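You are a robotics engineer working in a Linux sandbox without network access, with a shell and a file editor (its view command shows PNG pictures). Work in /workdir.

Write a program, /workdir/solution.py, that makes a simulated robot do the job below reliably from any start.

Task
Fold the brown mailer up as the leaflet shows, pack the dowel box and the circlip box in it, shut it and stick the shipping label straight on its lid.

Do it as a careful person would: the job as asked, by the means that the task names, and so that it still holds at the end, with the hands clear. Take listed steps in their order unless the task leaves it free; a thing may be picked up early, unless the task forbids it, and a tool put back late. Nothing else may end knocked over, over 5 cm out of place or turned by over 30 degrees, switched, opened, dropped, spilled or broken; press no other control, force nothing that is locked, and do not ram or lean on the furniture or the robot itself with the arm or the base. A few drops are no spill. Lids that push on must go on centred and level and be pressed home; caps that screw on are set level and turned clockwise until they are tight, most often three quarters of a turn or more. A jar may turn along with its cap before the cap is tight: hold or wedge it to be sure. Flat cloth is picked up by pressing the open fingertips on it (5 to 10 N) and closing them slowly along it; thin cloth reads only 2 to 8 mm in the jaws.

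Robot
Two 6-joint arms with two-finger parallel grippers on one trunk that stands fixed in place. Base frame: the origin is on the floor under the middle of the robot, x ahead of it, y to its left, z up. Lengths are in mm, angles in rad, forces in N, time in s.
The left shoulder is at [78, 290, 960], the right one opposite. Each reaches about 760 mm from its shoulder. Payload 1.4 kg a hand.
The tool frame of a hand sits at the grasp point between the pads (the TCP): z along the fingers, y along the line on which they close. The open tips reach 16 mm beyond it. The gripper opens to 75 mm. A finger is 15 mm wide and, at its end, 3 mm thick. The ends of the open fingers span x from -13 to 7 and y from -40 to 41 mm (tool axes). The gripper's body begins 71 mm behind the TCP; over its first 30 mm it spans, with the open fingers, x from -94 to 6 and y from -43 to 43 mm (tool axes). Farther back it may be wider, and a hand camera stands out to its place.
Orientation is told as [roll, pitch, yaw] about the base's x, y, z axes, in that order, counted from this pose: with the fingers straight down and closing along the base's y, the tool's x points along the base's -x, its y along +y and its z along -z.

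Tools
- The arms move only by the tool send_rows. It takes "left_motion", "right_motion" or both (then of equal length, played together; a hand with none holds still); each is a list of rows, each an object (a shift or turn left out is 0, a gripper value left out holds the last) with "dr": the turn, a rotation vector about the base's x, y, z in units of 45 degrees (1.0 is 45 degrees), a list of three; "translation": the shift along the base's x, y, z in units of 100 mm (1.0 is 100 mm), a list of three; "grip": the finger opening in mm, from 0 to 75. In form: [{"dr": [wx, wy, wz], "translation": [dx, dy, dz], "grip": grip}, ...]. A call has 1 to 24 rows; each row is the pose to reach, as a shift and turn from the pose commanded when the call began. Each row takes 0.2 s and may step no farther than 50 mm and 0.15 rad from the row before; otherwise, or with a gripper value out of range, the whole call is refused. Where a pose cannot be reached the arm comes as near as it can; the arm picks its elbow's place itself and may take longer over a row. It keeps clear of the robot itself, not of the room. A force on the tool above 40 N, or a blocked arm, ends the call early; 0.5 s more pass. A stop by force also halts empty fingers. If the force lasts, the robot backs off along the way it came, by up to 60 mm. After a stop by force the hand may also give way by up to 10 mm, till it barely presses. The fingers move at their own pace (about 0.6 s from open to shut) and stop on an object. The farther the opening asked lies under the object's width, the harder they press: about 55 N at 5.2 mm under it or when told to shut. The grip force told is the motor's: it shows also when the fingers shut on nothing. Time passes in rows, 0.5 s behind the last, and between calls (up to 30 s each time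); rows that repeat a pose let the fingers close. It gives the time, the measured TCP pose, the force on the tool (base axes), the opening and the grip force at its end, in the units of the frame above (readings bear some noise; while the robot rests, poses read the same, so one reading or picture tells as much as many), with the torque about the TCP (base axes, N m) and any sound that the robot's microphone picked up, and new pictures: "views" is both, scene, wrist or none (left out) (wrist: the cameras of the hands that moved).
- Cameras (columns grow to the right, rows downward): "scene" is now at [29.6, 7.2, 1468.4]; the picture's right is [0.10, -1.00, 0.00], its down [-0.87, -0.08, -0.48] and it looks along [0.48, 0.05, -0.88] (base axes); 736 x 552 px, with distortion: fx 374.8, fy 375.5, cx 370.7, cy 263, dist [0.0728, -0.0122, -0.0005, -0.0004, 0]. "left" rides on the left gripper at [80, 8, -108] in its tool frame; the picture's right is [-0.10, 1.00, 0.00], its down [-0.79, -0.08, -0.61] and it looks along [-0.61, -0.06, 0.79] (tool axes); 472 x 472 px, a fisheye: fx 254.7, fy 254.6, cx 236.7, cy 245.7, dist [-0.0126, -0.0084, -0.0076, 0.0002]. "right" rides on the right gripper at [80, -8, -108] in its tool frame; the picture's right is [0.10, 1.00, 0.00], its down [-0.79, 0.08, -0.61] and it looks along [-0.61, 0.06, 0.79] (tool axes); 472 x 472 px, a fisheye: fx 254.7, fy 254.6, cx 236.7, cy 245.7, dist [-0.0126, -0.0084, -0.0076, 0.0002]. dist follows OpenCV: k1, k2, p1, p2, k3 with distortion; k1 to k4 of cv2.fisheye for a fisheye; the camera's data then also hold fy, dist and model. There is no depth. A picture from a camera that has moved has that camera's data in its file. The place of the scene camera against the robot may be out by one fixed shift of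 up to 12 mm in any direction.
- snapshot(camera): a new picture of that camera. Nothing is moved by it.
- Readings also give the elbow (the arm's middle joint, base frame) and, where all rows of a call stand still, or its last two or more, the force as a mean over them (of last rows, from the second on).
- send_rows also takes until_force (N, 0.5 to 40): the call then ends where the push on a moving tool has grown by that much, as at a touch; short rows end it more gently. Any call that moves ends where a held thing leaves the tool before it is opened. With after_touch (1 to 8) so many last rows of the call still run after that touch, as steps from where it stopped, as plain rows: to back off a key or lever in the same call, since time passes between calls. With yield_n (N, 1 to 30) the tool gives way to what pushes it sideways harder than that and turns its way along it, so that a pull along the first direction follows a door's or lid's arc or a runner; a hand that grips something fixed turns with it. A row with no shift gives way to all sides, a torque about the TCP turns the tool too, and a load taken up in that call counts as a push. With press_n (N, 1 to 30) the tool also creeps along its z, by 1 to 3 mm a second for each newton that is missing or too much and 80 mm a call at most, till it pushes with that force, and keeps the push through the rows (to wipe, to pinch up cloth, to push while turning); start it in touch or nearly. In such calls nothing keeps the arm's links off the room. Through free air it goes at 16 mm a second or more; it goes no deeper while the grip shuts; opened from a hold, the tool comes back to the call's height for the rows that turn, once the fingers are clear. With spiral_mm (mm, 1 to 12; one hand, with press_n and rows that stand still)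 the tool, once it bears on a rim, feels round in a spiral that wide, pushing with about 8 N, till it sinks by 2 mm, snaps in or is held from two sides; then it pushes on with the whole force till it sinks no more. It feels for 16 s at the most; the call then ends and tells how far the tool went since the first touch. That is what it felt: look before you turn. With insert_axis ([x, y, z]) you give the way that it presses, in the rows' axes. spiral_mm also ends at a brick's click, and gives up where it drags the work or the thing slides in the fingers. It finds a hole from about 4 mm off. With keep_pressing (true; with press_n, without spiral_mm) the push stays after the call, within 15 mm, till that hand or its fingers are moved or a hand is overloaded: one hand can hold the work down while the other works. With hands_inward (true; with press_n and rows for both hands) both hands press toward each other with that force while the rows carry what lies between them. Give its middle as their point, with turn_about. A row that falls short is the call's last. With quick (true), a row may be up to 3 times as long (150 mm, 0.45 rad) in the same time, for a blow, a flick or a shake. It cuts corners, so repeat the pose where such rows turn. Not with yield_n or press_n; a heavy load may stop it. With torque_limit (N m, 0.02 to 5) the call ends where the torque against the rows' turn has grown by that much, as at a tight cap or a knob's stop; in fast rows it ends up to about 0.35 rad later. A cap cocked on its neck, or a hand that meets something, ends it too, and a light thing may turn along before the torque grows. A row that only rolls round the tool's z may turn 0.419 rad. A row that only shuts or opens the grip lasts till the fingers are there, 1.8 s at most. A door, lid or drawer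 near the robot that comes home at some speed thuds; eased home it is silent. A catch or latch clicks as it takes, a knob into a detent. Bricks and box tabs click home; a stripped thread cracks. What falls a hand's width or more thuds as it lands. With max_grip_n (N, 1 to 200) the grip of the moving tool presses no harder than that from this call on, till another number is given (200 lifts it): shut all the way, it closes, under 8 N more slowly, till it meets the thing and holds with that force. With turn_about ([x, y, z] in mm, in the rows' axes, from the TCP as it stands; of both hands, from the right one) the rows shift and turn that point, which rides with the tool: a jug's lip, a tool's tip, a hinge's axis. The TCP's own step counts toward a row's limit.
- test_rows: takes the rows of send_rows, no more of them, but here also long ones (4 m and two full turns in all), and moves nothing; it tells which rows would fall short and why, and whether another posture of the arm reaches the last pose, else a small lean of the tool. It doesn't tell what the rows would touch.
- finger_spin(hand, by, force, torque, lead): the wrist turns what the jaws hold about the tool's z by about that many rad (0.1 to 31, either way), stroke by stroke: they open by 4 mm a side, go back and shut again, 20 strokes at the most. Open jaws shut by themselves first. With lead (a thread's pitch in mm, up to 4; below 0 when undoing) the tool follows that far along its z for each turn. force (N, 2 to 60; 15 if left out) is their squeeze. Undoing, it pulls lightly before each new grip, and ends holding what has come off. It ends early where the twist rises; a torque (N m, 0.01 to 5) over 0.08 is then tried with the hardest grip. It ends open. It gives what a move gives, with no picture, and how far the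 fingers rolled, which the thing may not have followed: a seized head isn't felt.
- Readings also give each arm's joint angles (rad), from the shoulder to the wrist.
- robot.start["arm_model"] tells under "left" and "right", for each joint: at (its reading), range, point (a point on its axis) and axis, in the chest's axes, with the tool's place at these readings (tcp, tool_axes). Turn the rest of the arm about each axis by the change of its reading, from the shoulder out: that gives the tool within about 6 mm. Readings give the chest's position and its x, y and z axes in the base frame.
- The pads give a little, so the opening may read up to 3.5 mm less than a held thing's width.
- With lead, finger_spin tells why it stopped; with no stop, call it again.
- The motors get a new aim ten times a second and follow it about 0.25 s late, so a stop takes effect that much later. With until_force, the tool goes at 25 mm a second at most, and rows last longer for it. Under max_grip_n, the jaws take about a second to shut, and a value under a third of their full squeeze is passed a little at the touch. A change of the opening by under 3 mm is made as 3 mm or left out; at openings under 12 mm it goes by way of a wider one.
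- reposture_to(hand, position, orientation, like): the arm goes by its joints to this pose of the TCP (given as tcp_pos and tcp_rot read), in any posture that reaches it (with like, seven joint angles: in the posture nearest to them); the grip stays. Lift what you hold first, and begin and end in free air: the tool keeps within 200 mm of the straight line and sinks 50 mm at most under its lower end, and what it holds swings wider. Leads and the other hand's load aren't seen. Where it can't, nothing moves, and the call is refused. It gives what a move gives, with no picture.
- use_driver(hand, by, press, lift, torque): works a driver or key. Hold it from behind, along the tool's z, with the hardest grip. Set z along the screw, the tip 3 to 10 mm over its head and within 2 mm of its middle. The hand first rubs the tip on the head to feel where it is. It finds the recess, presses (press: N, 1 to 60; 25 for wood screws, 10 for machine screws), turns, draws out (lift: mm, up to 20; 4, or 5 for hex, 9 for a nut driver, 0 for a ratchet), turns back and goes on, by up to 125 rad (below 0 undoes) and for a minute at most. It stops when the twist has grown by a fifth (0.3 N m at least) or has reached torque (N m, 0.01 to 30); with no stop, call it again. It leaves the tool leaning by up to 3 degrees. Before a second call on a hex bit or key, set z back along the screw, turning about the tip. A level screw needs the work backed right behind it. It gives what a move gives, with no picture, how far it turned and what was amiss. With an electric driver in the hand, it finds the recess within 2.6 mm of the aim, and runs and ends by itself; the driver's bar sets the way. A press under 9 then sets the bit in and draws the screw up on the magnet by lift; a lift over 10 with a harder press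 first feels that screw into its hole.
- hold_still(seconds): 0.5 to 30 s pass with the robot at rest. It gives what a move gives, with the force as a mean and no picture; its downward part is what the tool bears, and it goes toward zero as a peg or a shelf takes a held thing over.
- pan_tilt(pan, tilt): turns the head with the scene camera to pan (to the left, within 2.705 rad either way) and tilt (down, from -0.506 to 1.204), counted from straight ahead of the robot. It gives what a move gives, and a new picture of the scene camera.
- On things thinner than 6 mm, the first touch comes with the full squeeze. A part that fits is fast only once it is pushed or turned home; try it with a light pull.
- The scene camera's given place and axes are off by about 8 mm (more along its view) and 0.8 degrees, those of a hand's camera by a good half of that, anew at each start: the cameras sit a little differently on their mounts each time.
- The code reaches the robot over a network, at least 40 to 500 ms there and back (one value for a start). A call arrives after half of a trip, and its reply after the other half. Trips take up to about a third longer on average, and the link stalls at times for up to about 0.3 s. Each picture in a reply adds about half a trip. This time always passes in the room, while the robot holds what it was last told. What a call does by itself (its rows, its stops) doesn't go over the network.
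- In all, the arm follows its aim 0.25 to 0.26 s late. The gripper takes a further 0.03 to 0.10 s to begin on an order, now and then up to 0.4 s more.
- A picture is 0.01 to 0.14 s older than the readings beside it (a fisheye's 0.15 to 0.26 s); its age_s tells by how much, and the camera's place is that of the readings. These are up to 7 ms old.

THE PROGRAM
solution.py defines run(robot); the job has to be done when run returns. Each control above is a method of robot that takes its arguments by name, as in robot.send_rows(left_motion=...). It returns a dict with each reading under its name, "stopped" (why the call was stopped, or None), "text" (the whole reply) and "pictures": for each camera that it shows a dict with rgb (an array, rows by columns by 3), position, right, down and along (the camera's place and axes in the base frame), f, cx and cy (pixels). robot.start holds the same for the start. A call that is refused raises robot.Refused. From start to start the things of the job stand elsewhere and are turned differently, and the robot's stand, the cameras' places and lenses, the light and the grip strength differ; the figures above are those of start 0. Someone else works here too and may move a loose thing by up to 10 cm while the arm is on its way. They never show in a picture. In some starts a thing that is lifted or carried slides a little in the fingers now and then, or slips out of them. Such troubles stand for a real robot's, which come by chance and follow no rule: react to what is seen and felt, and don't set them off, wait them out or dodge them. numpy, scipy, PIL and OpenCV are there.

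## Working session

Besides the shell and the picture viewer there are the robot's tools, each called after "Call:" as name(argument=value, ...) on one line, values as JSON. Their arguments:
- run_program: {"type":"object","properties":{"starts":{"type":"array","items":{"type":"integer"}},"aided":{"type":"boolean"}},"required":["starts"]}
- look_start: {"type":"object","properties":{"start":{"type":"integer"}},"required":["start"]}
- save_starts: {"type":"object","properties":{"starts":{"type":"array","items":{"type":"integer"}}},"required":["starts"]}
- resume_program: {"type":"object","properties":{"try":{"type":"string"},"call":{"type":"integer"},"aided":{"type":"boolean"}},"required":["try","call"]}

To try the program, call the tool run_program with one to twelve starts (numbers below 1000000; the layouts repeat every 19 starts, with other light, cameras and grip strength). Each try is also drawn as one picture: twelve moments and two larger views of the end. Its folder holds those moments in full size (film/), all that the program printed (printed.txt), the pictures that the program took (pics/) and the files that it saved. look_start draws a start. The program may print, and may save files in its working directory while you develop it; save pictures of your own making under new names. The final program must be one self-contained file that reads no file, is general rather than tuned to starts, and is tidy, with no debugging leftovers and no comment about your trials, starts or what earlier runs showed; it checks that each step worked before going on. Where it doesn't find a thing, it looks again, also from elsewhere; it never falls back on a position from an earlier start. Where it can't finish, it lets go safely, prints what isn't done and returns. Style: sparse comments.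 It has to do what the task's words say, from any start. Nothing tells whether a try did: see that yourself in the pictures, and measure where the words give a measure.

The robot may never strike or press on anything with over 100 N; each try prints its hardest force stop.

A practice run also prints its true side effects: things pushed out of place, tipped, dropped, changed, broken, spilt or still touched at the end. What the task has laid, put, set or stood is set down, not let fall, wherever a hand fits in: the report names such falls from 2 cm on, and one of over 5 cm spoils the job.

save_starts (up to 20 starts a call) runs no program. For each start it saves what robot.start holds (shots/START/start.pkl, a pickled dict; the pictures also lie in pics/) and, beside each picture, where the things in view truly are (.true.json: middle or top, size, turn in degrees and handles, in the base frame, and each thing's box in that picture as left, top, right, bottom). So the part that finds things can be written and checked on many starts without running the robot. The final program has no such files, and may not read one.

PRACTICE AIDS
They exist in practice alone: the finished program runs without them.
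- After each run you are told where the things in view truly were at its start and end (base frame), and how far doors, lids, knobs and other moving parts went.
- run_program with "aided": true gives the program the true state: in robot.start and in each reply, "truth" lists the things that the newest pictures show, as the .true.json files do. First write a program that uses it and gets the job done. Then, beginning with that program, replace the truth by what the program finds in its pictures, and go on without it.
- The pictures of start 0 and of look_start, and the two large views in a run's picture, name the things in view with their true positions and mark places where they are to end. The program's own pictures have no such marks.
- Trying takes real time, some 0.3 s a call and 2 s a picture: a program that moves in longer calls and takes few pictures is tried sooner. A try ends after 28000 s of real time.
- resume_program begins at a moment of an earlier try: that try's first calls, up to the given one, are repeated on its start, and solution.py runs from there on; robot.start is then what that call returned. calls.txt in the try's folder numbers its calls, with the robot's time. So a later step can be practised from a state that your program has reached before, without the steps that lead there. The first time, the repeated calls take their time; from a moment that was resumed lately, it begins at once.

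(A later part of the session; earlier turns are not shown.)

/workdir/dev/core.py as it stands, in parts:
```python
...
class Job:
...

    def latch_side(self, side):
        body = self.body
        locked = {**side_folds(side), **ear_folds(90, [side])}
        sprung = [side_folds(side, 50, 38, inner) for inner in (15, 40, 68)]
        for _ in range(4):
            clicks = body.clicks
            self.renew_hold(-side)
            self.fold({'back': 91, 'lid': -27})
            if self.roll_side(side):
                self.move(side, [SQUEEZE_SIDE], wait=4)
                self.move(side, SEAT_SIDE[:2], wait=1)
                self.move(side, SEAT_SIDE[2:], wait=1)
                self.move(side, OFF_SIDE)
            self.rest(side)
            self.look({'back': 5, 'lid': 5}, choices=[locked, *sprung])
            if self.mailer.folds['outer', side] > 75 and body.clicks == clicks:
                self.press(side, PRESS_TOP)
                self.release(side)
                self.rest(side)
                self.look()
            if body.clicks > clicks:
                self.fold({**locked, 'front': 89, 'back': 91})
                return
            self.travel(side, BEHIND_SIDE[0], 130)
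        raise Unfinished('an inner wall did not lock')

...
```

Call:
run_program(starts=[16,9,4,5,7,17], aided=true)

```text
start 16: the program ran to its end; ended at 723 s after 343 calls; force stops 0; side effects: none; picture: runs/088_start16/film.png
truly, at the start (base frame, mm): brown mailer middle [404.0, 63.0, 741.0], turned -87.0 degrees; dowel box middle [544.0, -181.0, 748.0], turned 94.0 degrees; brown mailer inside top [408.0, 63.0, 743.0], turned -87.0 degrees; circlip box middle [639.0, -194.0, 749.0], turned -110.0 degrees; shipping label middle [513.0, 364.0, 815.0], turned -109.0 degrees; brown mailer left front ear middle [315.0, 167.0, 741.0], turned to -0.0 degrees (shut 90.0, open 0.0); brown mailer left outer wall middle [398.0, 182.0, 741.0], turned to -0.0 degrees (shut 90.0, open 0.0); brown mailer left wall top middle [396.0, 215.0, 741.0], turned to 0.0 degrees (shut 90.0, open 0.0); brown mailer left inner wall middle [395.0, 249.0, 741.0], turned to 0.0 degrees (shut 90.0, open 0.0); brown mailer front wall middle [319.0, 59.0, 741.0], turned to 0.0 degrees (shut 90.0, open 0.0); brown mailer left back ear middle [481.0, 175.0, 741.0], turned to 0.0 degrees (shut 90.0, open 0.0); brown mailer back wall middle [488.0, 67.0, 741.0], turned to -0.0 degrees (shut 90.0, open 0.0); brown mailer left lid wing middle [566.0, 170.0, 741.0], turned to 0.0 degrees (shut 90.0, open 0.0); brown mailer right front ear middle [326.0, -50.0, 741.0], turned to -0.0 degrees (shut 90.0, open 0.0); brown mailer right outer wall middle [409.0, -56.0, 741.0], turned to -0.0 degrees (shut 90.0, open 0.0); brown mailer lid middle [571.0, 71.0, 741.0], turned to -0.0 degrees (shut 90.0, open 0.0)
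truly, at the end (base frame, mm): shipping label middle [513.0, 364.0, 815.0], turned -109.0 degrees; brown mailer left wall top middle [428.0, 79.0, 803.0], turned to 79.5 degrees (shut 90.0, open 0.0); brown mailer left outer wall middle [428.0, 83.0, 772.0], turned to 89.6 degrees (shut 90.0, open 0.0); brown mailer left inner wall middle [428.0, 75.0, 774.0], turned to 99.7 degrees (shut 90.0, open 0.0); brown mailer right wall top middle [410.0, -90.0, 803.0], turned to 85.7 degrees (shut 90.0, open 0.0); brown mailer right outer wall middle [409.0, -93.0, 772.0], turned to 89.6 degrees (shut 90.0, open 0.0); brown mailer right inner wall middle [410.0, -86.0, 773.0], turned to 93.6 degrees (shut 90.0, open 0.0); brown mailer lid middle [419.0, -6.0, 800.0], turned to 91.5 degrees (shut 90.0, open 0.0); brown mailer back wall middle [472.0, -11.0, 772.0], turned to 91.0 degrees (shut 90.0, open 0.0); brown mailer front wall middle [365.0, 0.0, 772.0], turned to 89.3 degrees (shut 90.0, open 0.0); label feeder middle [553.0, 351.0, 777.0], turned -109.0 degrees; leaflet middle [850.0, 0.0, 873.0], turned -87.0 degrees; ignition lead middle [500.0, 539.0, 745.0]; lead boot middle [349.0, 545.0, 749.0], turned -90.0 degrees
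truly, parts that move: brown mailer left front ear turns from 90 (shut) to 0 (open) degrees: -0 at the start, -76.5 to 155.4 on the way, 89.5 at the end; brown mailer left outer wall turns from 90 (shut) to 0 (open) degrees: -0 at the start, -0 to 90.4 on the way, 89.6 at the end; brown mailer left wall top turns from 90 (shut) to 0 (open) degrees: 0 at the start, 0 to 99.1 on the way, 79.5 at the end; brown mailer left inner wall turns from 90 (shut) to 0 (open) degrees: 0 at the start, 0 to 111.4 on the way, 99.7 at the end; brown mailer front wall turns from 90 (shut) to 0 (open) degrees: 0 at the start, 0 to 160.5 on the way, 89.3 at the end; brown mailer left back ear turns from 90 (shut) to 0 (open) degrees: 0 at the start, -28 to 136.8 on the way, 89.5 at the end; brown mailer back wall turns from 90 (shut) to 0 (open) degrees: -0 at the start, -0 to 148.6 on the way, 91 at the end; brown mailer left lid wing turns from 90 (shut) to 0 (open) degrees: 0 at the start, -1.4 to 172 on the way, 103.1 at the end
FAILED 11 taking the label the label was not found call 340

start 9: the program ran to its end; ended at 662 s after 286 calls; force stops 0; side effects: mb mailer front is still touched; picture: runs/088_start9/film.png
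truly, at the start (base frame, mm): brown mailer middle [385.0, -100.0, 741.0], turned -94.0 degrees; dowel box middle [484.0, -343.0, 748.0], turned 98.0 degrees; brown mailer inside top [389.0, -101.0, 743.0], turned -94.0 degrees; circlip box middle [658.0, -277.0, 749.0], turned 8.0 degrees; shipping label middle [639.0, 240.0, 815.0], turned -110.0 degrees; brown mailer right front ear middle [295.0, -203.0, 741.0], turned to -0.0 degrees (shut 90.0, open 0.0); brown mailer right outer wall middle [377.0, -219.0, 741.0], turned to -0.0 degrees (shut 90.0, open 0.0); brown mailer left front ear middle [310.0, 14.0, 741.0], turned to -0.0 degrees (shut 90.0, open 0.0); brown mailer right wall top middle [374.0, -253.0, 741.0], turned to 0.0 degrees (shut 90.0, open 0.0); brown mailer right inner wall middle [372.0, -286.0, 741.0], turned to 0.0 degrees (shut 90.0, open 0.0); brown mailer front wall middle [301.0, -95.0, 741.0], turned to -0.0 degrees (shut 90.0, open 0.0); brown mailer right back ear middle [460.0, -215.0, 741.0], turned to 0.0 degrees (shut 90.0, open 0.0); brown mailer left wall top middle [396.0, 52.0, 741.0], turned to 0.0 degrees (shut 90.0, open 0.0); brown mailer left outer wall middle [394.0, 18.0, 741.0], turned to -0.0 degrees (shut 90.0, open 0.0); brown mailer left inner wall middle [398.0, 85.0, 741.0], turned to 0.0 degrees (shut 90.0, open 0.0); brown mailer back wall middle [470.0, -107.0, 741.0], turned to -0.0 degrees (shut 90.0, open 0.0)
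truly, at the end (base frame, mm): brown mailer middle [384.0, -3.0, 741.0], turned -93.0 degrees; dowel box middle [491.0, -357.0, 748.0], turned -134.0 degrees; brown mailer inside top [388.0, -3.0, 743.0], turned -93.0 degrees; circlip box middle [658.0, -277.0, 749.0], turned 8.0 degrees; shipping label middle [639.0, 240.0, 815.0], turned -110.0 degrees; brown mailer left wall top middle [388.0, 82.0, 803.0], turned to 89.5 degrees (shut 90.0, open 0.0); brown mailer front wall middle [331.0, 0.0, 772.0], turned to 91.3 degrees (shut 90.0, open 0.0); brown mailer left inner wall middle [388.0, 78.0, 773.0], turned to 89.9 degrees (shut 90.0, open 0.0); brown mailer left outer wall middle [388.0, 86.0, 772.0], turned to 89.6 degrees (shut 90.0, open 0.0); brown mailer back wall middle [438.0, -5.0, 772.0], turned to 90.6 degrees (shut 90.0, open 0.0); brown mailer left lid wing middle [466.0, 93.0, 850.0], turned to -1.0 degrees (shut 90.0, open 0.0); brown mailer right lid wing middle [456.0, -106.0, 850.0], turned to 0.1 degrees (shut 90.0, open 0.0); brown mailer right inner wall middle [380.0, -83.0, 775.0], turned to 106.4 degrees (shut 90.0, open 0.0); brown mailer lid middle [460.0, -7.0, 850.0], turned to -26.7 degrees (shut 90.0, open 0.0); brown mailer right wall top middle [380.0, -88.0, 804.0], turned to 69.7 degrees (shut 90.0, open 0.0); brown mailer right outer wall middle [380.0, -91.0, 772.0], turned to 89.7 degrees (shut 90.0, open 0.0)
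truly, parts that move: brown mailer right front ear turns from 90 (shut) to 0 (open) degrees: -0 at the start, -75.9 to 150 on the way, 89.5 at the end; brown mailer right outer wall turns from 90 (shut) to 0 (open) degrees: -0 at the start, -0 to 90.4 on the way, 89.7 at the end; brown mailer left front ear turns from 90 (shut) to 0 (open) degrees: -0 at the start, -75.9 to 156.4 on the way, 89.5 at the end; brown mailer right wall top turns from 90 (shut) to 0 (open) degrees: 0 at the start, 0 to 98.8 on the way, 69.7 at the end; brown mailer right inner wall turns from 90 (shut) to 0 (open) degrees: 0 at the start, 0 to 118.4 on the way, 106.4 at the end; brown mailer front wall turns from 90 (shut) to 0 (open) degrees: -0 at the start, -0 to 160.4 on the way, 91.3 at the end; brown mailer right back ear turns from 90 (shut) to 0 (open) degrees: 0 at the start, -32.2 to 154.2 on the way, 89.5 at the end; brown mailer left wall top turns from 90 (shut) to 0 (open) degrees: 0 at the start, 0 to 98.8 on the way, 89.5 at the end
FAILED 7 the other side an inner wall did not lock call 283

start 4: the program ran to its end; ended at 205 s after 88 calls; force stops 0; side effects: none; picture: runs/088_start4/film.png
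truly, at the start (base frame, mm): brown mailer middle [354.0, -57.0, 741.0], turned -100.0 degrees; dowel box middle [518.0, -352.0, 748.0], turned -79.0 degrees; brown mailer inside top [358.0, -57.0, 743.0], turned -100.0 degrees; circlip box middle [320.0, -363.0, 749.0], turned -121.0 degrees; shipping label middle [444.0, 198.0, 815.0], turned -74.0 degrees; brown mailer left front ear middle [291.0, 65.0, 741.0], turned to -0.0 degrees (shut 90.0, open 0.0); brown mailer front wall middle [271.0, -42.0, 741.0], turned to 0.0 degrees (shut 90.0, open 0.0); brown mailer left outer wall middle [374.0, 60.0, 741.0], turned to -0.0 degrees (shut 90.0, open 0.0); brown mailer left wall top middle [380.0, 94.0, 741.0], turned to 0.0 degrees (shut 90.0, open 0.0); brown mailer left inner wall middle [386.0, 127.0, 741.0], turned to 0.0 degrees (shut 90.0, open 0.0); brown mailer right inner wall middle [321.0, -240.0, 741.0], turned to 0.0 degrees (shut 90.0, open 0.0); brown mailer right wall top middle [327.0, -207.0, 741.0], turned to 0.0 degrees (shut 90.0, open 0.0); brown mailer right outer wall middle [333.0, -174.0, 741.0], turned to -0.0 degrees (shut 90.0, open 0.0); brown mailer left back ear middle [454.0, 36.0, 741.0], turned to 0.0 degrees (shut 90.0, open 0.0); brown mailer right front ear middle [253.0, -149.0, 741.0], turned to -0.0 degrees (shut 90.0, open 0.0); brown mailer right back ear middle [417.0, -178.0, 741.0], turned to 0.0 degrees (shut 90.0, open 0.0)
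truly, at the end (base frame, mm): brown mailer middle [330.0, 29.0, 742.0], turned -104.0 degrees; dowel box middle [518.0, -352.0, 748.0], turned -79.0 degrees; brown mailer inside top [334.0, 28.0, 743.0], turned -104.0 degrees; circlip box middle [279.0, -415.0, 749.0], turned 90.0 degrees; shipping label middle [444.0, 198.0, 815.0], turned -74.0 degrees; brown mailer left inner wall middle [374.0, 210.0, 742.0], turned to 0.8 degrees (shut 90.0, open 0.0); brown mailer left wall top middle [366.0, 178.0, 742.0], turned to 0.7 degrees (shut 90.0, open 0.0); brown mailer left outer wall middle [358.0, 145.0, 742.0], turned to -0.0 degrees (shut 90.0, open 0.0); brown mailer right inner wall middle [286.0, -152.0, 742.0], turned to 0.0 degrees (shut 90.0, open 0.0); brown mailer left front ear middle [275.0, 155.0, 742.0], turned to -0.0 degrees (shut 90.0, open 0.0); brown mailer right wall top middle [294.0, -119.0, 742.0], turned to 0.0 degrees (shut 90.0, open 0.0); label feeder middle [485.0, 210.0, 777.0], turned -74.0 degrees; brown mailer right back ear middle [385.0, -96.0, 742.0], turned to 0.1 degrees (shut 90.0, open 0.0); brown mailer right outer wall middle [302.0, -86.0, 742.0], turned to 0.0 degrees (shut 90.0, open 0.0); brown mailer left back ear middle [436.0, 115.0, 742.0], turned to 0.2 degrees (shut 90.0, open 0.0); brown mailer right lid wing middle [469.0, -107.0, 742.0], turned to 0.2 degrees (shut 90.0, open 0.0)
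truly, parts that move: brown mailer left front ear turns from 90 (shut) to 0 (open) degrees: -0 at the start, -0 to 0.3 on the way, -0 at the end; brown mailer front wall turns from 90 (shut) to 0 (open) degrees: 0 at the start, -0.1 to 0.4 on the way, 0.2 at the end; brown mailer left outer wall turns from 90 (shut) to 0 (open) degrees: -0 at the start, -0.1 to 0.3 on the way, -0 at the end; brown mailer left wall top turns from 90 (shut) to 0 (open) degrees: 0 at the start, -0.4 to 0.8 on the way, 0.7 at the end; brown mailer left inner wall turns from 90 (shut) to 0 (open) degrees: 0 at the start, 0 to 1.4 on the way, 0.8 at the end; brown mailer right inner wall turns from 90 (shut) to 0 (open) degrees: 0 at the start, 0 to 0 on the way, 0 at the end; brown mailer right wall top turns from 90 (shut) to 0 (open) degrees: 0 at the start, 0 to 0 on the way, 0 at the end; brown mailer right outer wall turns from 90 (shut) to 0 (open) degrees: -0 at the start, -0 to -0 on the way, 0 at the end
FAILED 2 bringing the mailer within reach the mailer could not be brought within reach call 85

start 5: the program ran to its end; ended at 445 s after 205 calls; force stops 0; side effects: mb mailer lid is still touched; mb mailer left dust is still touched; picture: runs/088_start5/film.png
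truly, at the start (base frame, mm): brown mailer middle [460.0, 105.0, 741.0], turned -105.0 degrees; dowel box middle [629.0, -118.0, 748.0], turned -35.0 degrees; brown mailer inside top [463.0, 104.0, 743.0], turned -105.0 degrees; circlip box middle [600.0, -224.0, 749.0], turned -100.0 degrees; shipping label middle [566.0, 466.0, 815.0], turned -122.0 degrees; brown mailer right inner wall middle [410.0, -74.0, 741.0], turned to 0.0 degrees (shut 90.0, open 0.0); brown mailer right wall top middle [419.0, -42.0, 741.0], turned to 0.0 degrees (shut 90.0, open 0.0); brown mailer right front ear middle [351.0, 22.0, 741.0], turned to -0.0 degrees (shut 90.0, open 0.0); brown mailer right outer wall middle [428.0, -10.0, 741.0], turned to -0.0 degrees (shut 90.0, open 0.0); brown mailer left front ear middle [408.0, 232.0, 741.0], turned to -0.0 degrees (shut 90.0, open 0.0); brown mailer front wall middle [378.0, 128.0, 741.0], turned to 0.0 degrees (shut 90.0, open 0.0); brown mailer right back ear middle [511.0, -22.0, 741.0], turned to 0.0 degrees (shut 90.0, open 0.0); brown mailer left outer wall middle [491.0, 220.0, 741.0], turned to -0.0 degrees (shut 90.0, open 0.0); brown mailer left wall top middle [500.0, 253.0, 741.0], turned to 0.0 degrees (shut 90.0, open 0.0); brown mailer left inner wall middle [509.0, 285.0, 741.0], turned to 0.0 degrees (shut 90.0, open 0.0); brown mailer right lid wing middle [595.0, -35.0, 741.0], turned to 0.0 degrees (shut 90.0, open 0.0)
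truly, at the end (base frame, mm): brown mailer middle [340.0, -81.0, 794.0], turned -84.0 degrees; dowel box middle [612.0, -316.0, 748.0], turned 0.0 degrees; brown mailer inside top [343.0, -80.0, 791.0], turned -84.0 degrees; circlip box middle [598.0, -227.0, 749.0], turned -96.0 degrees; shipping label middle [566.0, 466.0, 815.0], turned -122.0 degrees; brown mailer left lid wing middle [439.0, 29.0, 805.0], turned to 0.6 degrees (shut 90.0, open 0.0); brown mailer lid middle [450.0, -69.0, 799.0], turned to 57.0 degrees (shut 90.0, open 0.0); brown mailer left back ear middle [383.0, 11.0, 777.0], turned to 88.1 degrees (shut 90.0, open 0.0); brown mailer tuck flap middle [486.0, -70.0, 869.0], turned to 0.1 degrees (shut 90.0, open 0.0); brown mailer right wall top middle [398.0, -204.0, 811.0], turned to 10.5 degrees (shut 90.0, open 0.0); brown mailer left front ear middle [342.0, 3.0, 839.0], turned to 89.0 degrees (shut 90.0, open 0.0); brown mailer right inner wall middle [417.0, -183.0, 823.0], turned to 71.6 degrees (shut 90.0, open 0.0); brown mailer back wall middle [395.0, -72.0, 749.0], turned to 67.1 degrees (shut 90.0, open 0.0); brown mailer left outer wall middle [328.0, 37.0, 800.0], turned to 0.5 degrees (shut 90.0, open 0.0); brown mailer right outer wall middle [372.0, -185.0, 799.0], turned to 52.4 degrees (shut 90.0, open 0.0); brown mailer right front ear middle [360.0, -166.0, 830.0], turned to 89.7 degrees (shut 90.0, open 0.0)
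truly, parts that move: brown mailer right inner wall turns from 90 (shut) to 0 (open) degrees: 0 at the start, -2.7 to 121.6 on the way, 71.6 at the end; brown mailer right wall top turns from 90 (shut) to 0 (open) degrees: 0 at the start, -11.9 to 75.6 on the way, 10.5 at the end; brown mailer right front ear turns from 90 (shut) to 0 (open) degrees: -0 at the start, -76.3 to 156.5 on the way, 89.7 at the end; brown mailer right outer wall turns from 90 (shut) to 0 (open) degrees: -0 at the start, -0 to 91.6 on the way, 52.4 at the end; brown mailer left front ear turns from 90 (shut) to 0 (open) degrees: -0 at the start, -76.3 to 155.7 on the way, 89 at the end; brown mailer front wall turns from 90 (shut) to 0 (open) degrees: 0 at the start, 0 to 160.5 on the way, 89.2 at the end; brown mailer right back ear turns from 90 (shut) to 0 (open) degrees: 0 at the start, -28.4 to 142.2 on the way, 82.2 at the end; brown mailer left outer wall turns from 90 (shut) to 0 (open) degrees: -0 at the start, -0 to 1.2 on the way, 0.5 at the end
FAILED 6 one side an inner wall did not lock call 202

start 7: the program ran to its end; ended at 471 s after 205 calls; force stops 0; side effects: mb mailer lid is still touched; mb mailer right dust is still touched; picture: runs/088_start7/film.png
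truly, at the start (base frame, mm): brown mailer middle [445.0, -102.0, 741.0], turned -71.0 degrees; dowel box middle [648.0, -342.0, 748.0], turned 105.0 degrees; brown mailer inside top [448.0, -100.0, 743.0], turned -71.0 degrees; circlip box middle [553.0, -357.0, 749.0], turned -104.0 degrees; shipping label middle [648.0, 209.0, 815.0], turned -105.0 degrees; brown mailer left front ear middle [330.0, -27.0, 741.0], turned to -0.0 degrees (shut 90.0, open 0.0); brown mailer left inner wall middle [383.0, 74.0, 741.0], turned to 0.0 degrees (shut 90.0, open 0.0); brown mailer left wall top middle [394.0, 43.0, 741.0], turned to 0.0 degrees (shut 90.0, open 0.0); brown mailer left outer wall middle [405.0, 11.0, 741.0], turned to -0.0 degrees (shut 90.0, open 0.0); brown mailer front wall middle [365.0, -129.0, 741.0], turned to 0.0 degrees (shut 90.0, open 0.0); brown mailer left back ear middle [487.0, 28.0, 741.0], turned to 0.0 degrees (shut 90.0, open 0.0); brown mailer back wall middle [524.0, -74.0, 741.0], turned to -0.0 degrees (shut 90.0, open 0.0); brown mailer left lid wing middle [570.0, 47.0, 741.0], turned to 0.0 degrees (shut 90.0, open 0.0); brown mailer right front ear middle [402.0, -232.0, 741.0], turned to -0.0 degrees (shut 90.0, open 0.0); brown mailer lid middle [603.0, -46.0, 741.0], turned to -0.0 degrees (shut 90.0, open 0.0); brown mailer right outer wall middle [484.0, -214.0, 741.0], turned to -0.0 degrees (shut 90.0, open 0.0)
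truly, at the end (base frame, mm): brown mailer middle [443.0, 39.0, 742.0], turned -102.0 degrees; dowel box middle [648.0, -342.0, 748.0], turned 105.0 degrees; brown mailer inside top [447.0, 38.0, 743.0], turned -102.0 degrees; circlip box middle [547.0, -379.0, 749.0], turned 180.0 degrees; shipping label middle [648.0, 209.0, 815.0], turned -105.0 degrees; brown mailer right lid wing middle [496.0, -74.0, 849.0], turned to -0.4 degrees (shut 90.0, open 0.0); brown mailer lid middle [517.0, 23.0, 849.0], turned to -29.3 degrees (shut 90.0, open 0.0); brown mailer tuck flap middle [551.0, 16.0, 920.0], turned to 0.3 degrees (shut 90.0, open 0.0); brown mailer right back ear middle [454.0, -50.0, 770.0], turned to 89.2 degrees (shut 90.0, open 0.0); brown mailer back wall middle [495.0, 28.0, 772.0], turned to 92.5 degrees (shut 90.0, open 0.0); brown mailer left wall top middle [470.0, 162.0, 793.0], turned to 39.9 degrees (shut 90.0, open 0.0); brown mailer left inner wall middle [464.0, 135.0, 807.0], turned to 67.7 degrees (shut 90.0, open 0.0); brown mailer left lid wing middle [538.0, 120.0, 849.0], turned to -1.1 degrees (shut 90.0, open 0.0); brown mailer right front ear middle [396.0, -39.0, 770.0], turned to 86.7 degrees (shut 90.0, open 0.0); brown mailer right outer wall middle [418.0, -77.0, 742.0], turned to 0.3 degrees (shut 90.0, open 0.0); brown mailer left outer wall middle [466.0, 144.0, 766.0], turned to 51.8 degrees (shut 90.0, open 0.0)
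truly, parts that move: brown mailer left front ear turns from 90 (shut) to 0 (open) degrees: -0 at the start, -74.6 to 154.8 on the way, 89 at the end; brown mailer left inner wall turns from 90 (shut) to 0 (open) degrees: 0 at the start, 0 to 114.5 on the way, 67.7 at the end; brown mailer left wall top turns from 90 (shut) to 0 (open) degrees: 0 at the start, 0 to 97.5 on the way, 39.9 at the end; brown mailer left outer wall turns from 90 (shut) to 0 (open) degrees: -0 at the start, -0 to 90.4 on the way, 51.8 at the end; brown mailer front wall turns from 90 (shut) to 0 (open) degrees: 0 at the start, 0 to 160 on the way, 91 at the end; brown mailer left back ear turns from 90 (shut) to 0 (open) degrees: 0 at the start, -29.7 to 134.9 on the way, 88.4 at the end; brown mailer back wall turns from 90 (shut) to 0 (open) degrees: -0 at the start, -0 to 149 on the way, 92.5 at the end; brown mailer left lid wing turns from 90 (shut) to 0 (open) degrees: 0 at the start, -1.4 to 1.2 on the way, -1.1 at the end
FAILED 6 one side an inner wall did not lock call 202

start 17: the program ran to its end; ended at 211 s after 100 calls; force stops 0; side effects: mb mailer front is still touched; picture: runs/088_start17/film.png
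truly, at the start (base frame, mm): brown mailer middle [300.0, -19.0, 741.0], turned -116.0 degrees; dowel box middle [412.0, -333.0, 748.0], turned 10.0 degrees; brown mailer inside top [304.0, -21.0, 743.0], turned -116.0 degrees; circlip box middle [279.0, -326.0, 749.0], turned -120.0 degrees; shipping label middle [496.0, 179.0, 815.0], turned -66.0 degrees; brown mailer front wall middle [224.0, 17.0, 741.0], turned to 0.0 degrees (shut 90.0, open 0.0); brown mailer left front ear middle [273.0, 115.0, 741.0], turned to -0.0 degrees (shut 90.0, open 0.0); brown mailer left outer wall middle [352.0, 88.0, 741.0], turned to -0.0 degrees (shut 90.0, open 0.0); brown mailer right inner wall middle [219.0, -187.0, 741.0], turned to 0.0 degrees (shut 90.0, open 0.0); brown mailer right back ear middle [328.0, -154.0, 741.0], turned to 0.0 degrees (shut 90.0, open 0.0); brown mailer left wall top middle [367.0, 118.0, 741.0], turned to 0.0 degrees (shut 90.0, open 0.0); brown mailer right wall top middle [234.0, -157.0, 741.0], turned to 0.0 degrees (shut 90.0, open 0.0); brown mailer back wall middle [376.0, -56.0, 741.0], turned to -0.0 degrees (shut 90.0, open 0.0); brown mailer right lid wing middle [408.0, -182.0, 741.0], turned to 0.0 degrees (shut 90.0, open 0.0); brown mailer right outer wall middle [248.0, -127.0, 741.0], turned to -0.0 degrees (shut 90.0, open 0.0); brown mailer left back ear middle [422.0, 42.0, 741.0], turned to 0.0 degrees (shut 90.0, open 0.0)
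truly, at the end (base frame, mm): brown mailer middle [331.0, 38.0, 742.0], turned -104.0 degrees; dowel box middle [412.0, -333.0, 748.0], turned 10.0 degrees; brown mailer inside top [335.0, 37.0, 743.0], turned -104.0 degrees; circlip box middle [279.0, -326.0, 749.0], turned -120.0 degrees; shipping label middle [496.0, 180.0, 815.0], turned -66.0 degrees; brown mailer left front ear middle [288.0, 155.0, 770.0], turned to -39.8 degrees (shut 90.0, open 0.0); brown mailer front wall middle [278.0, 51.0, 772.0], turned to 87.7 degrees (shut 90.0, open 0.0); brown mailer left outer wall middle [360.0, 153.0, 742.0], turned to 0.9 degrees (shut 90.0, open 0.0); brown mailer right lid wing middle [468.0, -99.0, 759.0], turned to 0.2 degrees (shut 90.0, open 0.0); brown mailer left wall top middle [368.0, 186.0, 742.0], turned to 0.0 degrees (shut 90.0, open 0.0); brown mailer right back ear middle [385.0, -88.0, 746.0], turned to 0.2 degrees (shut 90.0, open 0.0); brown mailer lid middle [492.0, -3.0, 759.0], turned to -0.5 degrees (shut 90.0, open 0.0); brown mailer back wall middle [413.0, 17.0, 746.0], turned to 8.9 degrees (shut 90.0, open 0.0); brown mailer left inner wall middle [376.0, 218.0, 743.0], turned to -0.1 degrees (shut 90.0, open 0.0); brown mailer left back ear middle [438.0, 123.0, 746.0], turned to 0.3 degrees (shut 90.0, open 0.0); brown mailer right front ear middle [238.0, -45.0, 770.0], turned to -39.8 degrees (shut 90.0, open 0.0)
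truly, parts that move: brown mailer front wall turns from 90 (shut) to 0 (open) degrees: 0 at the start, -0.1 to 159.2 on the way, 87.7 at the end; brown mailer left front ear turns from 90 (shut) to 0 (open) degrees: -0 at the start, -72.3 to 0.1 on the way, -39.8 at the end; brown mailer left outer wall turns from 90 (shut) to 0 (open) degrees: -0 at the start, -8.4 to 1.1 on the way, 0.9 at the end; brown mailer right inner wall turns from 90 (shut) to 0 (open) degrees: 0 at the start, 0 to 0 on the way, 0 at the end; brown mailer right back ear turns from 90 (shut) to 0 (open) degrees: 0 at the start, 0 to 0.2 on the way, 0.2 at the end; brown mailer left wall top turns from 90 (shut) to 0 (open) degrees: 0 at the start, -1.2 to 0.1 on the way, 0 at the end; brown mailer right wall top turns from 90 (shut) to 0 (open) degrees: 0 at the start, 0 to 0 on the way, 0 at the end; brown mailer back wall turns from 90 (shut) to 0 (open) degrees: -0 at the start, -0.1 to 90.4 on the way, 8.9 at the end
FAILED 4 the back wall the lid could not be gripped call 97
```

```bash
cd /workdir; for k in 16 9 5 7; do echo START $k; sed -n '/== 6/,/== 8/p' runs/088_start$k/log.txt | grep -v 'hook\|take_\|carry\|raise_side [RL]\[.178\|fit card' | cut -c1-200 | sed 's/first_side\///;s/second_side\///;s/latch_side/ls/' | head -36; done
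```

```text
START 16
132 == 6 one side t=285 real=310
150 raise_side/pinch L[-172.  -10.   38.] lag[3. 1. 2.] f[ 2.  0. -1.] g2.0 M376,10,-98 low=18 bw=90 lid=-25
151 raise_side L[-83. -10.  91.] lag[-1. -1. -1.] f[-4. -0. -1.] g2.0 M376,10,-98 liw=1 lwt=5 low=90 lbe=90
152 raise_side L[-185.  -10.  128.] lag[-0.  2.  1.] f[ 1. -1.  0.] g62.1 M376,10,-98 liw=6 low=43
154 ls/renew_hold R[37. 54. 62.] lag[ 4. -0. -6.] f[ 1.  2. 10.] g2.3 M376,10,-98 
155 ls/roll_side L[-42. -10.  66.] lag[-9. -2. -3.] f[-2. -2.  3.] g54.8 M376,10,-98 liw=21 lwt=71 low=90 lid=-28
156 ls/roll_side L[-46.   2.  40.] lag[ 2. -1.  6.] f[-0. -1.  2.] g46.7 M376,10,-98 liw=42 lwt=75
157 ls/roll_side L[-66.  20.  26.] lag[ 2. -1.  3.] f[0. 1. 2.] g27.8 M376,10,-98 liw=53 lwt=99
158 ls L[-85.  20.  22.] lag[-1.  2.  9.] f[-2. -4.  6.] g8.7 M376,10,-99 liw=111 lwt=69
159 ls L[-88.  20.  22.] lag[2. 3. 7.] f[-2. -2.  4.] g12.2 M376,10,-99 
160 !! heard: click, click
160 ls L[-89.  20.  12.] lag[ 1.  5. 10.] f[-6. -8. 18.] g11.3 M376,10,-99 liw=101 lwt=80
161 ls L[-85.   0.  95.] lag[-1. -2. -4.] f[-1. -0. -1.] g26.7 M377,10,-99 
163 == 7 the other side t=353 real=389
180 raise_side R[178. -10.  30.] lag[ 6.  2. -1.] f[ 4. -1.  2.] g36.5 M375,-11,-93 riw=20 rwt=29 row=-0
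181 raise_side/pinch R[172. -10.  38.] lag[ 1.  3. -0.] f[-1.  1.  0.] g2.0 M375,-10,-93 row=10
182 raise_side R[ 83. -10.  91.] lag[1. 4. 5.] f[5. 1. 3.] g2.0 M375,-10,-93 riw=-3 rwt=9 row=90
183 raise_side R[185. -10. 128.] lag[-2.  2.  2.] f[-0. -0.  0.] g62.3 M375,-11,-93 riw=4 rwt=12
185 ls/renew_hold L[-52. -52.  42.] lag[-2. -1.  2.] f[-4. -3. 16.] g2.6 M375,-11,-93 
186 ls/roll_side R[ 42. -10.  66.] lag[ 8. -3. -4.] f[ 1. -1.  2.] g55.1 M375,-11,-93 riw=14 rwt=81
187 ls/roll_side R[46.  2. 40.] lag[-2. -4.  5.] f[-1. -1.  2.] g47.0 M375,-11,-93 riw=17 rwt=99
188 ls/roll_side R[66. 20. 26.] lag[ 0. -5.  5.] f[-1. -3.  2.] g29.0 M376,-11,-93 riw=52
189 ls R[85. 20. 22.] lag[ 0.  2. 10.] f[ 2. -5.  7.] g8.7 M381,-9,-92 riw=112 rwt=68
190 ls R[88. 20. 22.] lag[-4.  2.  7.] f[ 3. -4.  4.] g14.2 M381,-9,-92 riw=106 rbe=91
191 ls R[89. 20. 12.] lag[-2.  4.  8.] f[ 2. -1. 10.] g13.6 M381,-9,-92 riw=110
192 ls R[85.  0. 95.] lag[ 1. -2. -3.] f[ 1. -0. -1.] g24.4 M379,-10,-93 riw=63 rwt=54 row=52 rbe=88
196 ls/renew_hold L[-52. -52.  42.] lag[-3. -1.  1.] f[-2. -3. 16.] g2.3 M379,-11,-93 lid=-25
197 ls/roll_side R[ 42. -10.  66.] lag[ 9. -8. -9.] f[ 1. -2. -1.] g54.5 M379,-11,-93 riw=66 row=73
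198 ls/roll_side R[46.  2. 40.] lag[ 4. -4.  1.] f[ 1. -1.  2.] g46.7 M379,-11,-94 riw=70 rwt=60 row=84
199 ls/roll_side R[66. 20. 26.] lag[ 1. -3.  4.] f[ 1. -2.  2.] g29.0 M379,-11,-93 riw=84 rwt=71 row=90
200 ls R[85. 20. 22.] lag[1. 3. 7.] f[ 3. -3.  5.] g8.4 M382,-10,-93 riw=115 rwt=64
201 ls R[88. 20. 22.] lag[-2.  3.  4.] f[ 2. -2.  2.] g14.2 M382,-10,-93 riw=107 rwt=69
202 ls R[89. 20. 12.] lag[-3.  3.  7.] f[ 2. -1.  9.] g13.6 M382,-10,-93 
203 ls R[85.  0. 95.] lag[ 3. -1. -3.] f[ 0.  1. -2.] g27.0 M382,-10,-93 
207 ls/press/press R[ 82. -20.  66.] lag[-2.  1. -0.] f[-1.  1. 10.] g0.0 M382,-10,-93 
208 ls/press/press R[ 82. -20.  67.] lag[-2.  1. -1.] f[-1.  2. 17.] g0.0 M382,-10,-93 
START 9
133 == 6 one side t=312 real=335
151 raise_side/pinch L[-172.  -10.   38.] lag[-2.  2.  1.] f[-0. -1. -0.] g2.0 M374,28,-95 lwt=27 low=9
152 raise_side L[-83. -10.  91.] lag[1. 0. 8.] f[-3. -0.  4.] g2.0 M374,28,-95 liw=-2 lwt=8 low=90 lbe=90 lid=-26
153 raise_side L[-185.  -10.  128.] lag[1. 2. 2.] f[ 1. -2. -1.] g62.4 M374,28,-95 liw=6 lwt=11 low=44 lid=-28
155 ls/renew_hold R[37. 54. 62.] lag[ 3. -4. -5.] f[ 2.  1. 10.] g2.2 M374,28,-95 
156 ls/roll_side L[-42. -10.  66.] lag[-11.  -2.  -2.] f[-3.  1.  3.] g55.1 M374,28,-95 liw=22 lwt=68 low=90
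157 ls/roll_side L[-46.   2.  40.] lag[ 1. -2.  7.] f[-1. -1.  2.] g46.8 M374,28,-95 liw=42 lwt=73
158 ls/roll_side L[-66.  20.  26.] lag[-0. -3.  2.] f[ 0. -1.  2.] g27.5 M374,28,-95 liw=54 lwt=99
159 ls L[-85.  20.  22.] lag[-1.  1.  8.] f[-2. -8.  9.] g8.7 M377,27,-96 liw=107 lwt=74
160 ls L[-88.  20.  22.] lag[1. 2. 5.] f[-1. -1.  2.] g12.1 M377,27,-96 liw=111 lwt=69
161 ls L[-89.  20.  12.] lag[1. 4. 6.] f[-2. -2. 10.] g12.8 M377,27,-96 
162 ls L[-85.  -0.  95.] lag[-2. -1. -2.] f[-0. -0. -1.] g26.9 M375,27,-95 liw=64 lwt=51 low=51
166 ls/renew_hold R[37. 54. 62.] lag[ 5. -5. -5.] f[ 0.  1. 11.] g2.2 M375,28,-95 
167 ls/roll_side L[-42. -10.  66.] lag[-11.  -9. -10.] f[-2. -1. -0.] g54.7 M375,28,-95 liw=68 low=72
168 ls/roll_side L[-46.   2.  40.] lag[-4. -8. -1.] f[-0. -1.  1.] g46.9 M375,28,-95 liw=81 low=83
169 ls/roll_side L[-66.  20.  26.] lag[-1. -3.  2.] f[-2. -1.  1.] g29.9 M376,28,-95 liw=86 lwt=69 low=88
170 ls L[-85.  20.  22.] lag[-1.  0.  6.] f[-1. -3.  5.] g8.7 M376,27,-96 liw=112
171 ls L[-88.  20.  22.] lag[1. 1. 5.] f[-2. -1.  2.] g11.7 M376,27,-96 
172 ls L[-89.  20.  12.] lag[ 0.  2. 10.] f[-1. -7. 14.] g12.1 M377,27,-96 
173 ls L[-85.   0.  95.] lag[-1. -2. -3.] f[2. 1. 0.] g24.5 M376,27,-95 liw=65 lwt=51 low=51
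177 ls/renew_hold R[37. 54. 62.] lag[ 5. -4. -5.] f[-1.  2. 12.] g2.2 M376,27,-96 
178 ls/roll_side L[-42. -10.  66.] lag[-12.  -8. -10.] f[-1. -1.  1.] g54.6 M376,27,-96 liw=70 lwt=48 low=71
179 ls/roll_side L[-46.   2.  40.] lag[-5. -6.  1.] f[-1. -2.  0.] g46.8 M376,27,-96 liw=79 lwt=51 low=83
180 ls/roll_side L[-66.  20.  26.] lag[-1. -1.  2.] f[-1. -1.  1.] g28.2 M376,27,-96 liw=88 lwt=69 low=88
181 ls L[-85.  20.  22.] lag[-1.  1.  5.] f[-2. -4.  5.] g8.7 M376,27,-96 liw=109
182 ls L[-88.  20.  22.] lag[1. 1. 3.] f[-1. -1. -0.] g12.8 M376,27,-96 
183 ls L[-89.  20.  12.] lag[1. 2. 1.] f[-1.  1.  5.] g12.9 M376,27,-96 liw=104 lwt=76
184 !! stopped in row 4 (left hand): the held thing left the tool; the commanded pose is now the measured one
185 ls L[-85.   0.  95.] lag[-1. -4. -3.] f[-0.  1. -1.] g24.5 M376,27,-96 
189 !! heard: click, click
189 ls/press/press L[-82. -20.  66.] lag[ 1.  1. -2.] f[0. 0. 9.] g0.0 M376,28,-96 liw=98 lwt=81
190 ls/press/press L[-82. -20.  64.] lag[ 2.  1. -2.] f[-1. -0. 16.] g0.0 M376,28,-96 liw=90 lwt=91
191 ls/release L[-82. -20.  94.] lag[-1. -1. -3.] f[ 0.  1. -1.] g0.0 M376,28,-96 
193 == 7 the other side t=456 real=501
210 raise_side R[178. -10.  30.] lag[ 6.  0. -5.] f[2. 1. 0.] g36.4 M372,-3,-92 riw=13 rwt=11 row=12
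211 raise_side/pinch R[172. -10.  38.] lag[-3.  1. -1.] f[-1. -0.  0.] g2.0 M372,-3,-92 riw=20 rwt=20
START 5
142 == 6 one side t=302 real=318
159 raise_side R[178. -10.  30.] lag[ 4. -0.  1.] f[ 5. -0.  1.] g36.6 M412,-90,-84 riw=17 rwt=30
160 raise_side/pinch R[172. -10.  38.] lag[ 2.  2. -1.] f[-0.  1. -0.] g2.1 M412,-90,-84 riw=14 row=12 bw=80
161 raise_side R[ 83. -10.  91.] lag[4. 2. 2.] f[ 4.  1. -0.] g2.1 M411,-90,-84 riw=-3 rwt=9 row=90 rbe=90
162 raise_side R[185. -10. 128.] lag[-0. -2.  0.] f[ 0. -2. -1.] g61.6 M411,-90,-84 riw=4 rwt=13 row=44 rbe=80
164 ls/renew_hold L[-37.  54.  62.] lag[-4. 12. -3.] f[-2.  2. 11.] g2.1 M411,-90,-84 
165 ls/roll_side R[ 42. -10.  66.] lag[ 7. -1. -4.] f[ 1. -1.  3.] g55.2 M411,-90,-84 riw=38 rwt=58 row=90 rbe=91
166 ls/roll_side R[46.  2. 40.] lag[-2. -3.  3.] f[1. 0. 2.] g48.3 M411,-90,-84 riw=45 rwt=74
167 ls/roll_side R[66. 20. 26.] lag[ 0. -1.  3.] f[ 1. -1.  2.] g29.4 M411,-90,-84 riw=78 lid=-15
168 ls R[85. 20. 22.] lag[2. 2. 6.] f[ 2. -5.  8.] g8.5 M412,-90,-84 riw=112 rwt=68
169 ls R[88. 20. 22.] lag[1. 3. 6.] f[ 2. -1.  2.] g11.7 M412,-90,-84 
170 ls R[89. 20. 12.] lag[-0.  4.  7.] f[ 2. -2. 11.] g12.2 M412,-90,-84 
171 ls R[85.  0. 95.] lag[ 1. -2. -3.] f[ 0. -0. -1.] g24.2 M403,-91,-84 riw=65 rwt=40 row=52 rbe=80 lid=-12
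175 ls/renew_hold L[-37.  54.  62.] lag[-4. 10. -3.] f[-1.  3. 13.] g2.1 M402,-91,-84 
176 ls/roll_side R[ 42. -10.  66.] lag[  6.  -6. -10.] f[2. 0. 0.] g55.4 M402,-91,-84 riw=72 rwt=44 row=76 rbe=86 lid=-15
177 ls/roll_side R[46.  2. 40.] lag[ 3. -5. -2.] f[ 0. -2.  0.] g47.1 M402,-91,-84 riw=81 rwt=50 row=85
178 ls/roll_side R[66. 20. 26.] lag[ 0. -0.  3.] f[ 1. -1.  1.] g29.4 M402,-92,-84 riw=97 rwt=58 row=88 rbe=89 bw=83
179 ls R[85. 20. 22.] lag[2. 1. 7.] f[ 3. -6.  9.] g8.5 M403,-92,-84 riw=118 rwt=62
180 ls R[88. 20. 22.] lag[0. 2. 4.] f[ 1. -0.  0.] g12.7 M403,-92,-84 riw=113 rwt=67
181 ls R[89. 20. 12.] lag[-0. -4. -3.] f[-0.  0.  5.] g12.9 M403,-92,-84 
182 ls R[85.  0. 95.] lag[ 1. -2. -3.] f[-0.  0. -0.] g27.1 M390,-93,-84 z743 t2 riw=68 rwt=40 row=52 rbe=80 bw=76 lid=-8
186 ls/renew_hold L[-37.  54.  62.] lag[-4. 14. -4.] f[ 0.  5. 14.] g2.1 M391,-93,-84 
187 !! stopped in row 20 (right hand): the held thing left the tool; the commanded pose is now the measured one
188 ls/roll_side R[ 42. -10.  66.] lag[ 3. -7. -9.] f[ 1.  0. -1.] g54.7 M390,-94,-84 riw=122 rwt=-12 row=80 rbe=106 bw=79 lid=-12
189 ls/roll_side R[46.  2. 40.] lag[ -6. -17.   8.] f[ 2. -6. 12.] g54.5 M390,-94,-84 rfe=111 row=91 rbe=138 bw=87 lid=-22
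190 ls/roll_side R[66. 20. 26.] lag[-15.  -6.  16.] f[  3. -14.  22.] g55.9 M414,-91,-81 rfe=133 riw=114 rwt=-4 rbe=142
191 !! stopped in row 5 (right hand): the held thing left the tool; the commanded pose is now the measured one
192 ls/roll_side R[ 42. -10. 101.] lag[ 2.  0. -1.] f[-0. -1. -0.] g54.7 M337,-94,-84 z783 t48 rfe=90 riw=81 rwt=12 row=82 rbe=86 lid=42
196 ls/renew_hold L[-37.  54.  62.] lag[-18. -14. -46.] f[1. 0. 3.] g2.1 M341,-84,-84 z792 t59 riw=68 rwt=8 row=46 bw=68 lid=54
197 ls/roll_side R[ 42. -10.  66.] lag[-1.  8.  3.] f[-0.  0.  2.] g55.0 M336,-83,-84 z788 t53 riw=90 rwt=20 row=82 rbe=102
198 ls/roll_side R[46.  2. 40.] lag[ 2. 17. 14.] f[1. 1. 5.] g47.1 M341,-82,-84 z792 t60 rbe=85
199 ls/roll_side R[ 42. -10. 101.] lag[-1.  2. -1.] f[-1. -2. -0.] g55.2 M331,-81,-84 z787 t50 riw=78 rwt=14 row=63 rbe=82 lid=56
202 FAILED an inner wall did not lock
START 7
133 == 6 one side t=302 real=323
151 raise_side/pinch L[-172.  -10.   38.] lag[4. 1. 1.] f[ 1. -0. -0.] g1.9 M422,51,-97 low=17 bw=90 lid=-25
152 raise_side L[-83. -10.  91.] lag[ 0. -0. -1.] f[-3. -1. -1.] g1.9 M422,51,-97 liw=0 lwt=6 low=90 lbe=90 bw=92 lid=-29
153 raise_side L[-185.  -10.  128.] lag[ 0. -1.  1.] f[ 1. -2. -0.] g61.9 M422,51,-97 liw=5 low=44
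155 ls/renew_hold R[37. 54. 62.] lag[ 1. -6. -6.] f[-0. -0.  9.] g2.2 M422,51,-97 
156 ls/roll_side L[-42. -10.  66.] lag[-8. -1. -3.] f[-2. -0.  3.] g55.4 M422,51,-97 liw=22 lwt=68 low=90
157 ls/roll_side L[-46.   2.  40.] lag[ 2. -1.  6.] f[ 0. -0.  2.] g48.2 M422,51,-98 liw=41 lwt=72
158 ls/roll_side L[-66.  20.  26.] lag[ 1. -0.  4.] f[-0. -0.  2.] g29.0 M422,51,-98 liw=52 lwt=98
159 ls L[-85.  20.  22.] lag[-0.  5. 10.] f[-1. -4.  6.] g8.9 M424,50,-99 liw=111 lwt=69
160 ls L[-88.  20.  22.] lag[ 1.  5. 10.] f[-1. -4.  5.] g11.8 M424,50,-99 
161 ls L[-89.  20.  12.] lag[3. 6. 9.] f[-1. -1.  9.] g12.2 M424,50,-99 
162 ls L[-85.   0.  95.] lag[ 0. -3. -3.] f[-2. -1. -1.] g24.2 M423,50,-98 liw=65 lwt=50 low=52
166 ls/renew_hold R[37. 54. 62.] lag[ 2. -6. -7.] f[-0.  2. 11.] g2.2 M423,50,-98 
167 ls/roll_side L[-42. -10.  66.] lag[-12.  -8. -10.] f[-3. -0.  5.] g55.4 M423,50,-98 liw=82 lwt=36 low=69
168 ls/roll_side L[-46.   2.  40.] lag[-5. -6. -0.] f[-0. -1.  1.] g46.3 M423,50,-98 lwt=48 low=83
169 ls/roll_side L[-66.  20.  26.] lag[-1. -1.  2.] f[ 1. -0.  1.] g29.0 M423,50,-98 liw=89 lwt=68 low=88
170 ls L[-85.  20.  22.] lag[-1.  2.  6.] f[-2. -3.  8.] g8.4 M424,50,-99 liw=114
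171 ls L[-88.  20.  22.] lag[2. 3. 6.] f[-1. -2.  0.] g13.0 M424,50,-99 liw=109
172 ls L[-89.  20.  12.] lag[2. 1. 1.] f[0. 2. 5.] g13.0 M424,50,-99 
173 !! stopped in row 5 (left hand): the held thing left the tool; the commanded pose is now the measured one
174 ls L[-85.   0.  95.] lag[-0. -2. -3.] f[-0. -1.  0.] g26.6 M421,50,-98 liw=67 lwt=50 low=51
178 ls/renew_hold R[37. 54. 62.] lag[ 3. -5. -7.] f[-1.  2. 12.] g2.2 M421,50,-98 
179 ls/roll_side L[-42. -10.  66.] lag[-13.  -9. -10.] f[-2. -1.  2.] g55.0 M422,50,-98 liw=84 lwt=35 low=70
180 ls/roll_side L[-46.   2.  40.] lag[ -9. -20.  10.] f[-4. -7. 16.] g49.4 M422,50,-98 fw=92 lfe=112 liw=107 lwt=13 low=77
181 ls/roll_side L[-66.  20.  26.] lag[ 2. 26. 30.] f[-2. -2.  7.] g29.0 M447,37,-102 liw=86 lwt=34 lid=-26
182 ls/roll_side L[-42. -10. 101.] lag[ 1. -1. -2.] f[-0. -1.  1.] g55.0 M445,38,-101 lfe=89 liw=78 lwt=42
186 ls/press/press L[-82. -20.  66.] lag[ 1. -1. -5.] f[0. 0. 7.] g0.0 M444,38,-101 liw=74 lwt=45 low=74
187 ls/press/press L[-82. -20.  58.] lag[ 1. -1.  1.] f[ 1. -2. 18.] g0.0 M444,38,-101 liw=68 lwt=51
188 ls/release L[-82. -20.  94.] lag[-1. -2. -5.] f[ 0. -1.  0.] g0.0 M444,38,-101 
192 ls/renew_hold R[37. 54. 62.] lag[ 4. -5. -8.] f[-1.  1. 11.] g2.2 M444,39,-101 
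193 ls/roll_side L[-42. -10.  66.] lag[ -8. -11. -12.] f[-1. -1.  1.] g55.4 M445,39,-102 liw=80 lwt=39
194 ls/roll_side L[-46.   2.  40.] lag[ -7. -21.   5.] f[-1. -6. 10.] g48.0 M445,39,-102 lfe=92 liw=113 lwt=10 low=80
195 ls/roll_side L[-66.  20.  26.] lag[-0. -2.  3.] f[-0. -1.  1.] g28.6 M445,39,-102 liw=95 lwt=60 low=88
196 ls L[-85.  20.  22.] lag[-1. -0.  6.] f[-3. -5.  6.] g8.6 M445,39,-102 liw=114 lwt=65
197 ls L[-88.  20.  22.] lag[1. 1. 5.] f[-2. -3.  4.] g11.3 M445,39,-102 lwt=68
198 ls L[-89.  20.  12.] lag[ 3.  1. 12.] f[ -2. -10.  18.] g11.3 M446,39,-102 
```

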